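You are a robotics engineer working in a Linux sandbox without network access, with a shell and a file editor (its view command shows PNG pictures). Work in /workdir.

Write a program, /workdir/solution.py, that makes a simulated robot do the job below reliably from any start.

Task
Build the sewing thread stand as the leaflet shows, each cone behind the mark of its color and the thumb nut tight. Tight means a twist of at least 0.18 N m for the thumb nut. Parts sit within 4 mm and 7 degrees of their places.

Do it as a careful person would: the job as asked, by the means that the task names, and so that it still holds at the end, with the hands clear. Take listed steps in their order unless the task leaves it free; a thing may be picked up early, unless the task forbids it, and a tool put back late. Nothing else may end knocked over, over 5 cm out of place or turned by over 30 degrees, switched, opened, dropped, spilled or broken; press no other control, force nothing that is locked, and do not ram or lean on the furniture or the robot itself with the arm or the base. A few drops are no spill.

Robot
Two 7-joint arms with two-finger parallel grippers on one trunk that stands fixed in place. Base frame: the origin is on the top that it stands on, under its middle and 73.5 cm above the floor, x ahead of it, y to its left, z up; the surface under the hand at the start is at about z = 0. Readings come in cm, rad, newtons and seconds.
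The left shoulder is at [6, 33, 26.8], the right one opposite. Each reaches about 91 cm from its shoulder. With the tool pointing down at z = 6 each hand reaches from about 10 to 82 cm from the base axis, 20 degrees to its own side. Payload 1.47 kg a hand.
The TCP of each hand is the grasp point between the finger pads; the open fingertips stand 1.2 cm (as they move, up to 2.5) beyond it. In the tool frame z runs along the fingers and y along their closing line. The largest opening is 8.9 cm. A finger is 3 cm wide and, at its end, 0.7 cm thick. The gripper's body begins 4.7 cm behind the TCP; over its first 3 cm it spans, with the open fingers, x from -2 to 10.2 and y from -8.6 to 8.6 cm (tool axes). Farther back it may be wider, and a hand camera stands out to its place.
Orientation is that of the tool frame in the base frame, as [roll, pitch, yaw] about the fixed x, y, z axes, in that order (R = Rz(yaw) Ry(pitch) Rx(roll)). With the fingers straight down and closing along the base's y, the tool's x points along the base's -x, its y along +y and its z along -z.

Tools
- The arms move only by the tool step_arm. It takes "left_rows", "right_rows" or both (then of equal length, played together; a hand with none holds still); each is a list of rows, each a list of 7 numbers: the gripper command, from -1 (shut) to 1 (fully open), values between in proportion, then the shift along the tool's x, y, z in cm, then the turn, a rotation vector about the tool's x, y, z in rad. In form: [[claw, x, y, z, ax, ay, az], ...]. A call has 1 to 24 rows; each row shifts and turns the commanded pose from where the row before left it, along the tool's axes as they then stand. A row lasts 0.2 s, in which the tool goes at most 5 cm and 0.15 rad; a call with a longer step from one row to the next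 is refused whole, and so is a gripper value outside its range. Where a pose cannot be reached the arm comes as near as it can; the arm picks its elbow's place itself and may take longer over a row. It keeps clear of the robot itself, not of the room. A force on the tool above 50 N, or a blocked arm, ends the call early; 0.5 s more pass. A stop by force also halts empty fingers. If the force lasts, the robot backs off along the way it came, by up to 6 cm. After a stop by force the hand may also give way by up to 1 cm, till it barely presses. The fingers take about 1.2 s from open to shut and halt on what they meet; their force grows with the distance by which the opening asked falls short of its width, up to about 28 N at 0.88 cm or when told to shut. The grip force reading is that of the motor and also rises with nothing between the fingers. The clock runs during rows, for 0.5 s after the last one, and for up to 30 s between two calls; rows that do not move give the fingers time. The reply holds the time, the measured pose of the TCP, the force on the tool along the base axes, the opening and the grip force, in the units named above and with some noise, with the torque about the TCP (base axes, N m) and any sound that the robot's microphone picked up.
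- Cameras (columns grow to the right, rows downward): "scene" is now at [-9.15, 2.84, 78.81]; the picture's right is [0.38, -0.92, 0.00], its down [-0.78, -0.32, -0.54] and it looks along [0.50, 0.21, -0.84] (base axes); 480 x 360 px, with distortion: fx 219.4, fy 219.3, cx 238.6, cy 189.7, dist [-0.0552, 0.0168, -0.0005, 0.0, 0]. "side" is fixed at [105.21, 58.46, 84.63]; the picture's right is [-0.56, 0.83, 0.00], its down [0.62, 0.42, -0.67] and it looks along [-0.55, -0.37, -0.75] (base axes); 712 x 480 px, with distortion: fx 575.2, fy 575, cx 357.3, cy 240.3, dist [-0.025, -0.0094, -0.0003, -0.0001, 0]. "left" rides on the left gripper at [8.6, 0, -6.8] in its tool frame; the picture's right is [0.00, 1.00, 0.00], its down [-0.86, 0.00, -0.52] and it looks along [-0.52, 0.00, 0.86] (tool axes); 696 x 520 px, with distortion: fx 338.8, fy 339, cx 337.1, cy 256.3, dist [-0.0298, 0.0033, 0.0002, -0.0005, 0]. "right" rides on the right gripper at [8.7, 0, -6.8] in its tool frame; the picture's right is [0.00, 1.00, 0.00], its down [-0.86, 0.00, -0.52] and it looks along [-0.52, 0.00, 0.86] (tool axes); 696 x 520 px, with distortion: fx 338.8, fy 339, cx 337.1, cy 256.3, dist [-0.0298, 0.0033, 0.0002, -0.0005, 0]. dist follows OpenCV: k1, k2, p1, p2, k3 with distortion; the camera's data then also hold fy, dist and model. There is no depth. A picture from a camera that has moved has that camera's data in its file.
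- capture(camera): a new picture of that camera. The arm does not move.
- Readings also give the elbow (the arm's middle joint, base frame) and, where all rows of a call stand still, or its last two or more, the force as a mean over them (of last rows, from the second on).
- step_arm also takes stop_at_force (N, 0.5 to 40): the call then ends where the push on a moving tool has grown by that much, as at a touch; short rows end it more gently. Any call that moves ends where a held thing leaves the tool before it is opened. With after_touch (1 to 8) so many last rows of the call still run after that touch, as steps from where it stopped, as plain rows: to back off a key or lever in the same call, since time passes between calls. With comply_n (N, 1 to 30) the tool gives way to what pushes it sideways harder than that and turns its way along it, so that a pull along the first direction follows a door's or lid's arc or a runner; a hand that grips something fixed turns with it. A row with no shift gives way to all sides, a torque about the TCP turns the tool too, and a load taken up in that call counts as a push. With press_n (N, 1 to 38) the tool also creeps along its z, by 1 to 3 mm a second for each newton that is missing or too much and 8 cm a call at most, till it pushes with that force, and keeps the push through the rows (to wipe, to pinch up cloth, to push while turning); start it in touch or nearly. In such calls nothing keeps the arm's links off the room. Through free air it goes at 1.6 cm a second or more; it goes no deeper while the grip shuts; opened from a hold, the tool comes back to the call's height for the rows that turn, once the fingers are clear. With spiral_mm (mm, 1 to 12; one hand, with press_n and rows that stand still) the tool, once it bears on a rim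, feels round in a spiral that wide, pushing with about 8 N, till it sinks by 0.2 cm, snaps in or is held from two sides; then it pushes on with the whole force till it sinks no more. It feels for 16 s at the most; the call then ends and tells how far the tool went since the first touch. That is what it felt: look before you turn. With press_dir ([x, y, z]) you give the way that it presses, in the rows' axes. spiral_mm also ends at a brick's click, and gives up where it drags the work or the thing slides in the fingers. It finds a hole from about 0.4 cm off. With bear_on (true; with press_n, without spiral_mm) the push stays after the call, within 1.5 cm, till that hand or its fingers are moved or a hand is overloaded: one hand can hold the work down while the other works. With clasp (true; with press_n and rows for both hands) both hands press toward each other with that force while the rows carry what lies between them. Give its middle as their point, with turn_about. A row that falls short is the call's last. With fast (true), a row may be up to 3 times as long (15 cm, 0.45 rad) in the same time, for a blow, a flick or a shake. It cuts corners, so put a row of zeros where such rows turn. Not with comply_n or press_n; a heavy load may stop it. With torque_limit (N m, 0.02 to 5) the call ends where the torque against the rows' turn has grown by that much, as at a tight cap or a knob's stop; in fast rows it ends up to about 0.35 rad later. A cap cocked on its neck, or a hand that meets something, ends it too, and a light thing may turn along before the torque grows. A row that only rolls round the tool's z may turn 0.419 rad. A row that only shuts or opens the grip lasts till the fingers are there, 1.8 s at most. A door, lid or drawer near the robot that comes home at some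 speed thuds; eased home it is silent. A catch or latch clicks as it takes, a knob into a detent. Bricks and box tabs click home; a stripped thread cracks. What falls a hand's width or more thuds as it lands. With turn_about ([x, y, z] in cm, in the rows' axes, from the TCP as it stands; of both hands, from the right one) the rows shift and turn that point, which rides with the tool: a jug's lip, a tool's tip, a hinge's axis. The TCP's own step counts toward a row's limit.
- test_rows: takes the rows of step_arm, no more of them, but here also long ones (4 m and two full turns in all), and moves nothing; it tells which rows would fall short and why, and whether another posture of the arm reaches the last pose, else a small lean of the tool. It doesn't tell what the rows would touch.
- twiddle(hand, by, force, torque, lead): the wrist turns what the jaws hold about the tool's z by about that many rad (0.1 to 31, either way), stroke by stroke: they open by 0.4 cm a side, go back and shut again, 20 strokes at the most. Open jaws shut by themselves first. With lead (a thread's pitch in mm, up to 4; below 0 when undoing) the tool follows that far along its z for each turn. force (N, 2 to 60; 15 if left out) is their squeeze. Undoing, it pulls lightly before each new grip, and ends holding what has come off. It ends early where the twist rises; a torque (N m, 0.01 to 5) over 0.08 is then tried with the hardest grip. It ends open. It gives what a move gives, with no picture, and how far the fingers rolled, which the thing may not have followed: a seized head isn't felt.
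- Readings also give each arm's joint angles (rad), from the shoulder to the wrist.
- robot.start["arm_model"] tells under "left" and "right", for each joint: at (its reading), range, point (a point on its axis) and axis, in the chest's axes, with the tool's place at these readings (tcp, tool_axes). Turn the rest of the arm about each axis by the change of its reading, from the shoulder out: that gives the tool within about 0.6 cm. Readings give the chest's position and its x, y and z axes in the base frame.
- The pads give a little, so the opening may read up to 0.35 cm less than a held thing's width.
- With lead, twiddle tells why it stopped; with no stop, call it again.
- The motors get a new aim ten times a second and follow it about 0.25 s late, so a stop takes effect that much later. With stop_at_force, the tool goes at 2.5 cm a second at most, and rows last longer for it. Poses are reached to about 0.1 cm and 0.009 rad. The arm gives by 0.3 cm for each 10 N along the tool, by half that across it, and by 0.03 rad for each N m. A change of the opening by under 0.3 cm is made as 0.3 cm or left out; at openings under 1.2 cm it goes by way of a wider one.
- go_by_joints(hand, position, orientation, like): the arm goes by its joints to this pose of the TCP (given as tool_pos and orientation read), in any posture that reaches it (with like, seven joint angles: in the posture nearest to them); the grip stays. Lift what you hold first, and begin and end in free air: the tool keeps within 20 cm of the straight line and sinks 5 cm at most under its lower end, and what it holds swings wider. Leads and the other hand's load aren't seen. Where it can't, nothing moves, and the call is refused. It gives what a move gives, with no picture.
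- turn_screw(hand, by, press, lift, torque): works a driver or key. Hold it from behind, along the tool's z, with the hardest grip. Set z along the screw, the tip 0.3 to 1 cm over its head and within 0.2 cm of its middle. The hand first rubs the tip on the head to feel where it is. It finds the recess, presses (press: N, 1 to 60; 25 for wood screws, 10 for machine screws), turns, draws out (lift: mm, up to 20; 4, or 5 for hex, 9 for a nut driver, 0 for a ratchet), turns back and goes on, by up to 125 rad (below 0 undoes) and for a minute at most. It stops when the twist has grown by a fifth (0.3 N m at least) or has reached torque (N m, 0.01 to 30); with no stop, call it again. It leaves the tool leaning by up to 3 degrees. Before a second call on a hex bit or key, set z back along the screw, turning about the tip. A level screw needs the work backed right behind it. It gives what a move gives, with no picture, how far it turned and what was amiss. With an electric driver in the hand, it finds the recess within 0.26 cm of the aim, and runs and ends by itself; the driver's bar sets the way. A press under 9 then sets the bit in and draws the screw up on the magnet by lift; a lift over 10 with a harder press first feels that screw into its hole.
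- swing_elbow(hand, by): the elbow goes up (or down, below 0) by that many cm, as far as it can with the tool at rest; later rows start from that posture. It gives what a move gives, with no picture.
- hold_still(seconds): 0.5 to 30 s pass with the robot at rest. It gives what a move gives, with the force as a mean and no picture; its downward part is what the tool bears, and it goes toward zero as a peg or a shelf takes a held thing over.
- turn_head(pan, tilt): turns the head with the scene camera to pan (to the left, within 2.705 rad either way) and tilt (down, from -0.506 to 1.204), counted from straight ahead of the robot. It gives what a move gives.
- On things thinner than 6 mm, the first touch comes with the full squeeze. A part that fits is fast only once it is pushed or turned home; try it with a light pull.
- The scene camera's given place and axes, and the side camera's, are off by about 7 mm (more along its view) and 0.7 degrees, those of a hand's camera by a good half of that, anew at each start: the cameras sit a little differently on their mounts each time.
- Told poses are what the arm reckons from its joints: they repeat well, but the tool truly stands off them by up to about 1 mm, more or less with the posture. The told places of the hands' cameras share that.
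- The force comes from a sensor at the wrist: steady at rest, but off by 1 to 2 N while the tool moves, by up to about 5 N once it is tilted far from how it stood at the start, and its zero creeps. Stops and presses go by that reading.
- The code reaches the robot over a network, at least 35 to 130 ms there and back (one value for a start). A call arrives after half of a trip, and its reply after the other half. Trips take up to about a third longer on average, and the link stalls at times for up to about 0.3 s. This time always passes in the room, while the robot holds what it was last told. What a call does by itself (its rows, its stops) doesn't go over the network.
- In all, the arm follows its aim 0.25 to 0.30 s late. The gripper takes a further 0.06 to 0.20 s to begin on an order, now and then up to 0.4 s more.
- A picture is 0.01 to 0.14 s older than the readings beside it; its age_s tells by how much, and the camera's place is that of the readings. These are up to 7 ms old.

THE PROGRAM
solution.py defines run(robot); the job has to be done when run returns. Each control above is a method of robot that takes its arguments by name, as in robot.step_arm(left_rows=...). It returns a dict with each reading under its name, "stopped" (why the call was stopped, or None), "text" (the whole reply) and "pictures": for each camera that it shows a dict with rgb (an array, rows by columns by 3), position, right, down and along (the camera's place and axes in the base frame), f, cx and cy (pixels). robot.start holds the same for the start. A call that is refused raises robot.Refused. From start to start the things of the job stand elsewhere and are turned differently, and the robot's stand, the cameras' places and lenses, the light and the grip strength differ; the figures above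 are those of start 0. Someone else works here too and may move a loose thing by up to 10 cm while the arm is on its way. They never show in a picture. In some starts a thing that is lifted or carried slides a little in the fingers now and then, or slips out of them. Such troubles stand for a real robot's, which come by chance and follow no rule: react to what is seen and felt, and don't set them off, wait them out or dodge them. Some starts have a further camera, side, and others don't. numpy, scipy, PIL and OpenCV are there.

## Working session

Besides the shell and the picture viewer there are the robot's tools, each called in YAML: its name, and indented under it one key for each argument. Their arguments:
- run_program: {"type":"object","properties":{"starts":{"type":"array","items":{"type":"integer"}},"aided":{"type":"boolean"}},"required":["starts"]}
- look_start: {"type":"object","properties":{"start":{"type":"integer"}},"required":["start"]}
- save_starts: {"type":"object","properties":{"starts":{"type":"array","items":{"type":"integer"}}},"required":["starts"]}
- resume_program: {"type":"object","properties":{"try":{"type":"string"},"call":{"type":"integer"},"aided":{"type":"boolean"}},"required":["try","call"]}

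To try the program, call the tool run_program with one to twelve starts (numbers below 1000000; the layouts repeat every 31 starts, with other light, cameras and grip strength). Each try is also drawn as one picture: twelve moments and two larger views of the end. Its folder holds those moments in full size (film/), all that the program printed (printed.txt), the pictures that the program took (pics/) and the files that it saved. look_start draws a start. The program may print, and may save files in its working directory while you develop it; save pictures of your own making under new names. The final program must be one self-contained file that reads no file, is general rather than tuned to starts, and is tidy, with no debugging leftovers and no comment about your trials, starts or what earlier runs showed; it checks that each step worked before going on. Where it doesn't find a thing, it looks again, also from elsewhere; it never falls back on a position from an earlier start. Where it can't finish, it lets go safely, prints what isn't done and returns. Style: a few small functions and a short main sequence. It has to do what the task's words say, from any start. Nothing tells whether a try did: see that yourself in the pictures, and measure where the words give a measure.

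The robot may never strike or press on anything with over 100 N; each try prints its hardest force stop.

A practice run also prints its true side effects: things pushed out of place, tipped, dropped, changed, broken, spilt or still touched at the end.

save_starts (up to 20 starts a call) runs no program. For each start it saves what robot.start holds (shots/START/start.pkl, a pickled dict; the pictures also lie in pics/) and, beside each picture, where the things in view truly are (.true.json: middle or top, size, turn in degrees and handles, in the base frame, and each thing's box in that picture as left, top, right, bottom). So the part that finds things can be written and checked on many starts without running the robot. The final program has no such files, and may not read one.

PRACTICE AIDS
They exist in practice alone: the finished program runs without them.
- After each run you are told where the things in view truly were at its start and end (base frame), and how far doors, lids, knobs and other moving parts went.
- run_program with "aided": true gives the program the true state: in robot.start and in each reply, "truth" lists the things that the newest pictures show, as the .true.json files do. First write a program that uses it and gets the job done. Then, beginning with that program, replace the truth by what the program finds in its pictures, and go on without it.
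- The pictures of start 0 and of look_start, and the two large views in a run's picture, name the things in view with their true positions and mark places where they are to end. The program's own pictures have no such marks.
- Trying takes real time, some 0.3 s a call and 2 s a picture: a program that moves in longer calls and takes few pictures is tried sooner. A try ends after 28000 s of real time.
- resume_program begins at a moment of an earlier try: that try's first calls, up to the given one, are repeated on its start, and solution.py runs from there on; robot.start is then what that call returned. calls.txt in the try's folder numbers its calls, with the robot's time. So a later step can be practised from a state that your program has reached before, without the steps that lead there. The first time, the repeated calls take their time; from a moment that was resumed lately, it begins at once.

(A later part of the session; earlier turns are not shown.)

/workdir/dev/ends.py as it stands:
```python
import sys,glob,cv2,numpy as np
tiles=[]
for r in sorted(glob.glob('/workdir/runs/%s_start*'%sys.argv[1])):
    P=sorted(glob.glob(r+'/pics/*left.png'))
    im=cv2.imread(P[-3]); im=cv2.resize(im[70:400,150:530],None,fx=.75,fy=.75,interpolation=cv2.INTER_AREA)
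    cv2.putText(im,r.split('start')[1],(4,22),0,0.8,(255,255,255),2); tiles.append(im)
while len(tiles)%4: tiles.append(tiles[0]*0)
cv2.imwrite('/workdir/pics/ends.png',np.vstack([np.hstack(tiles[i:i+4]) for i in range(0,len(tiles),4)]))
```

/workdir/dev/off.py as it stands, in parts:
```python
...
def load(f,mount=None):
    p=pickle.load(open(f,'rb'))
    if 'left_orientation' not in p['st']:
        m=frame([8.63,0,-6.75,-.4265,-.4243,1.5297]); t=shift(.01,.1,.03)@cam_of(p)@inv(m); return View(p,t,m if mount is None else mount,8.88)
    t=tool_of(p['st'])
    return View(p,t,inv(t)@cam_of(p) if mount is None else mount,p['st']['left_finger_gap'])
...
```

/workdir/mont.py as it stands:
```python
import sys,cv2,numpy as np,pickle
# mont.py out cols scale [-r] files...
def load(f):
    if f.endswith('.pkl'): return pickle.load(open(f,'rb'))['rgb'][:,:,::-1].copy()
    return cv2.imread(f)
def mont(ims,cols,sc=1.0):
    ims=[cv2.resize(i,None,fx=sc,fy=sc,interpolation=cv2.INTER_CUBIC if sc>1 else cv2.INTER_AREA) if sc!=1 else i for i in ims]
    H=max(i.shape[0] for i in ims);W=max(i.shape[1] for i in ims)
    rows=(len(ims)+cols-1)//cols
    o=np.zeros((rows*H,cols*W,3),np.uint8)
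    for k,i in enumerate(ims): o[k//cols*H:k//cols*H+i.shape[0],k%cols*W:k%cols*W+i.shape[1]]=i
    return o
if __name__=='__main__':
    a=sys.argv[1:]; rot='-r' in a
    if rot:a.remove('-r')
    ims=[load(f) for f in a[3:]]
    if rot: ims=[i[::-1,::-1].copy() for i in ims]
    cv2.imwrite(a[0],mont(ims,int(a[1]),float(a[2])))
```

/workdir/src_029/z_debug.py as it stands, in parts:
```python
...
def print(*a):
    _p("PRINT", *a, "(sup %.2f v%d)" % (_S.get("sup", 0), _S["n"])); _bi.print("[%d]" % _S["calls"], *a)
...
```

```bash
cd /workdir && md5sum solution.py dev/final_029.py runs/029_start181/solution.py && python dev/ends.py 029 && python - <<'E'
import glob,json
P=sorted(glob.glob('runs/029_start181/pics/*left.json'),key=lambda p:int(p.split('/')[-1].split('_')[0]))
print(' | '.join('%d %s'%(k,[round(v) for v in json.load(open(P[k]))['position']]) for k in range(16,62)))
E
```

```text
ccff939355bec9d26a38cdb811449d4d  solution.py
ccff939355bec9d26a38cdb811449d4d  dev/final_029.py
ccff939355bec9d26a38cdb811449d4d  runs/029_start181/solution.py
16 [77, 7, 32] | 17 [77, 7, 22] | 18 [56, 2, 28] | 19 [60, 5, 34] | 20 [32, 14, 27] | 21 [31, 13, 17] | 22 [53, 7, 22] | 23 [49, 7, 29] | 24 [27, 15, 27] | 25 [25, 15, 17] | 26 [45, 7, 22] | 27 [40, 6, 20] | 28 [40, 6, 20] | 29 [40, 5, 21] | 30 [40, 6, 20] | 31 [40, 6, 20] | 32 [40, 6, 20] | 33 [40, 5, 21] | 34 [40, 5, 21] | 35 [39, 6, 21] | 36 [40, 5, 21] | 37 [40, 5, 21] | 38 [40, 5, 21] | 39 [40, 5, 21] | 40 [39, 6, 21] | 41 [40, 5, 21] | 42 [40, 5, 21] | 43 [40, 5, 21] | 44 [40, 5, 21] | 45 [39, 6, 21] | 46 [50, 17, 40] | 47 [28, 20, 39] | 48 [22, 15, 38] | 49 [26, 17, 37] | 50 [50, 18, 36] | 51 [72, 17, 37] | 52 [76, 12, 37] | 53 [73, 19, 37] | 54 [50, 15, 37] | 55 [50, 27, 27] | 56 [50, 28, 17] | 57 [47, 12, 22] |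 58 [46, 15, 28] | 59 [23, 15, 27] | 60 [21, 14, 18] | 61 [50, 17, 40]
```

View /workdir/pics/ends.png

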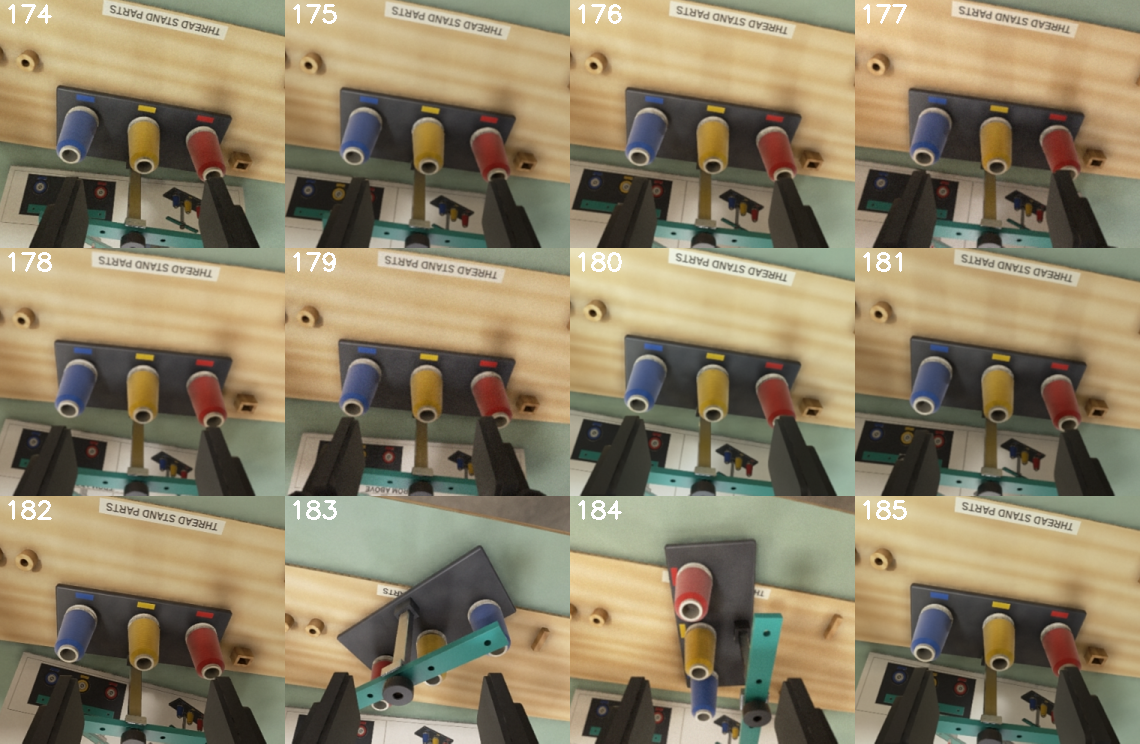

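```bash
cd /workdir && python - <<'E'
import glob,cv2,json
from mont import mont
P=sorted(glob.glob('runs/029_start181/pics/*left.png'),key=lambda p:int(p.split('/')[-1].split('_')[0]))
ims=[]
for k in (22,25,26,27,29,36,45,55):
    im=cv2.imread(P[k])[120:470,170:510].copy(); cv2.putText(im,str(k),(4,22),0,0.8,(255,255,255),2); ims.append(im)
cv2.imwrite('pics/s181.png',mont(ims,4,0.9))
print([json.load(open(P[k].replace('.png','.json')))['position'][2] for k in range(27,46)])
E
```

```text
[20.43, 20.42, 20.57, 20.37, 20.32, 20.46, 20.6, 20.66, 20.62, 20.61, 20.66, 20.55, 20.63, 20.58, 20.62, 20.54, 20.56, 20.56, 20.59]
```

View /workdir/pics/s181.png

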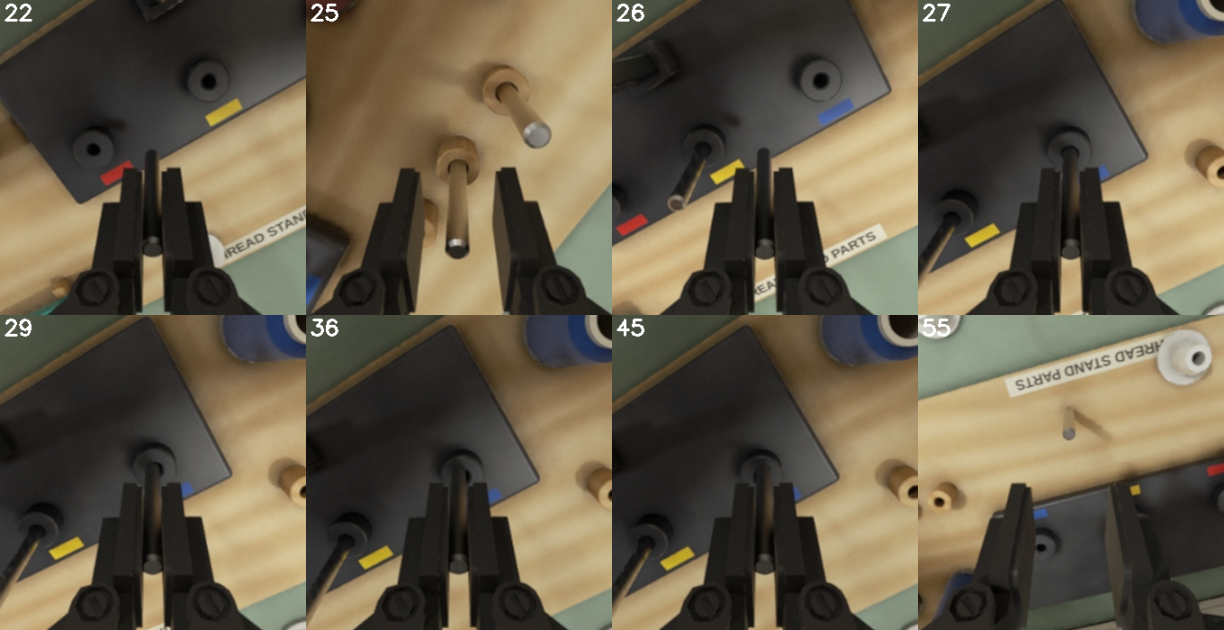

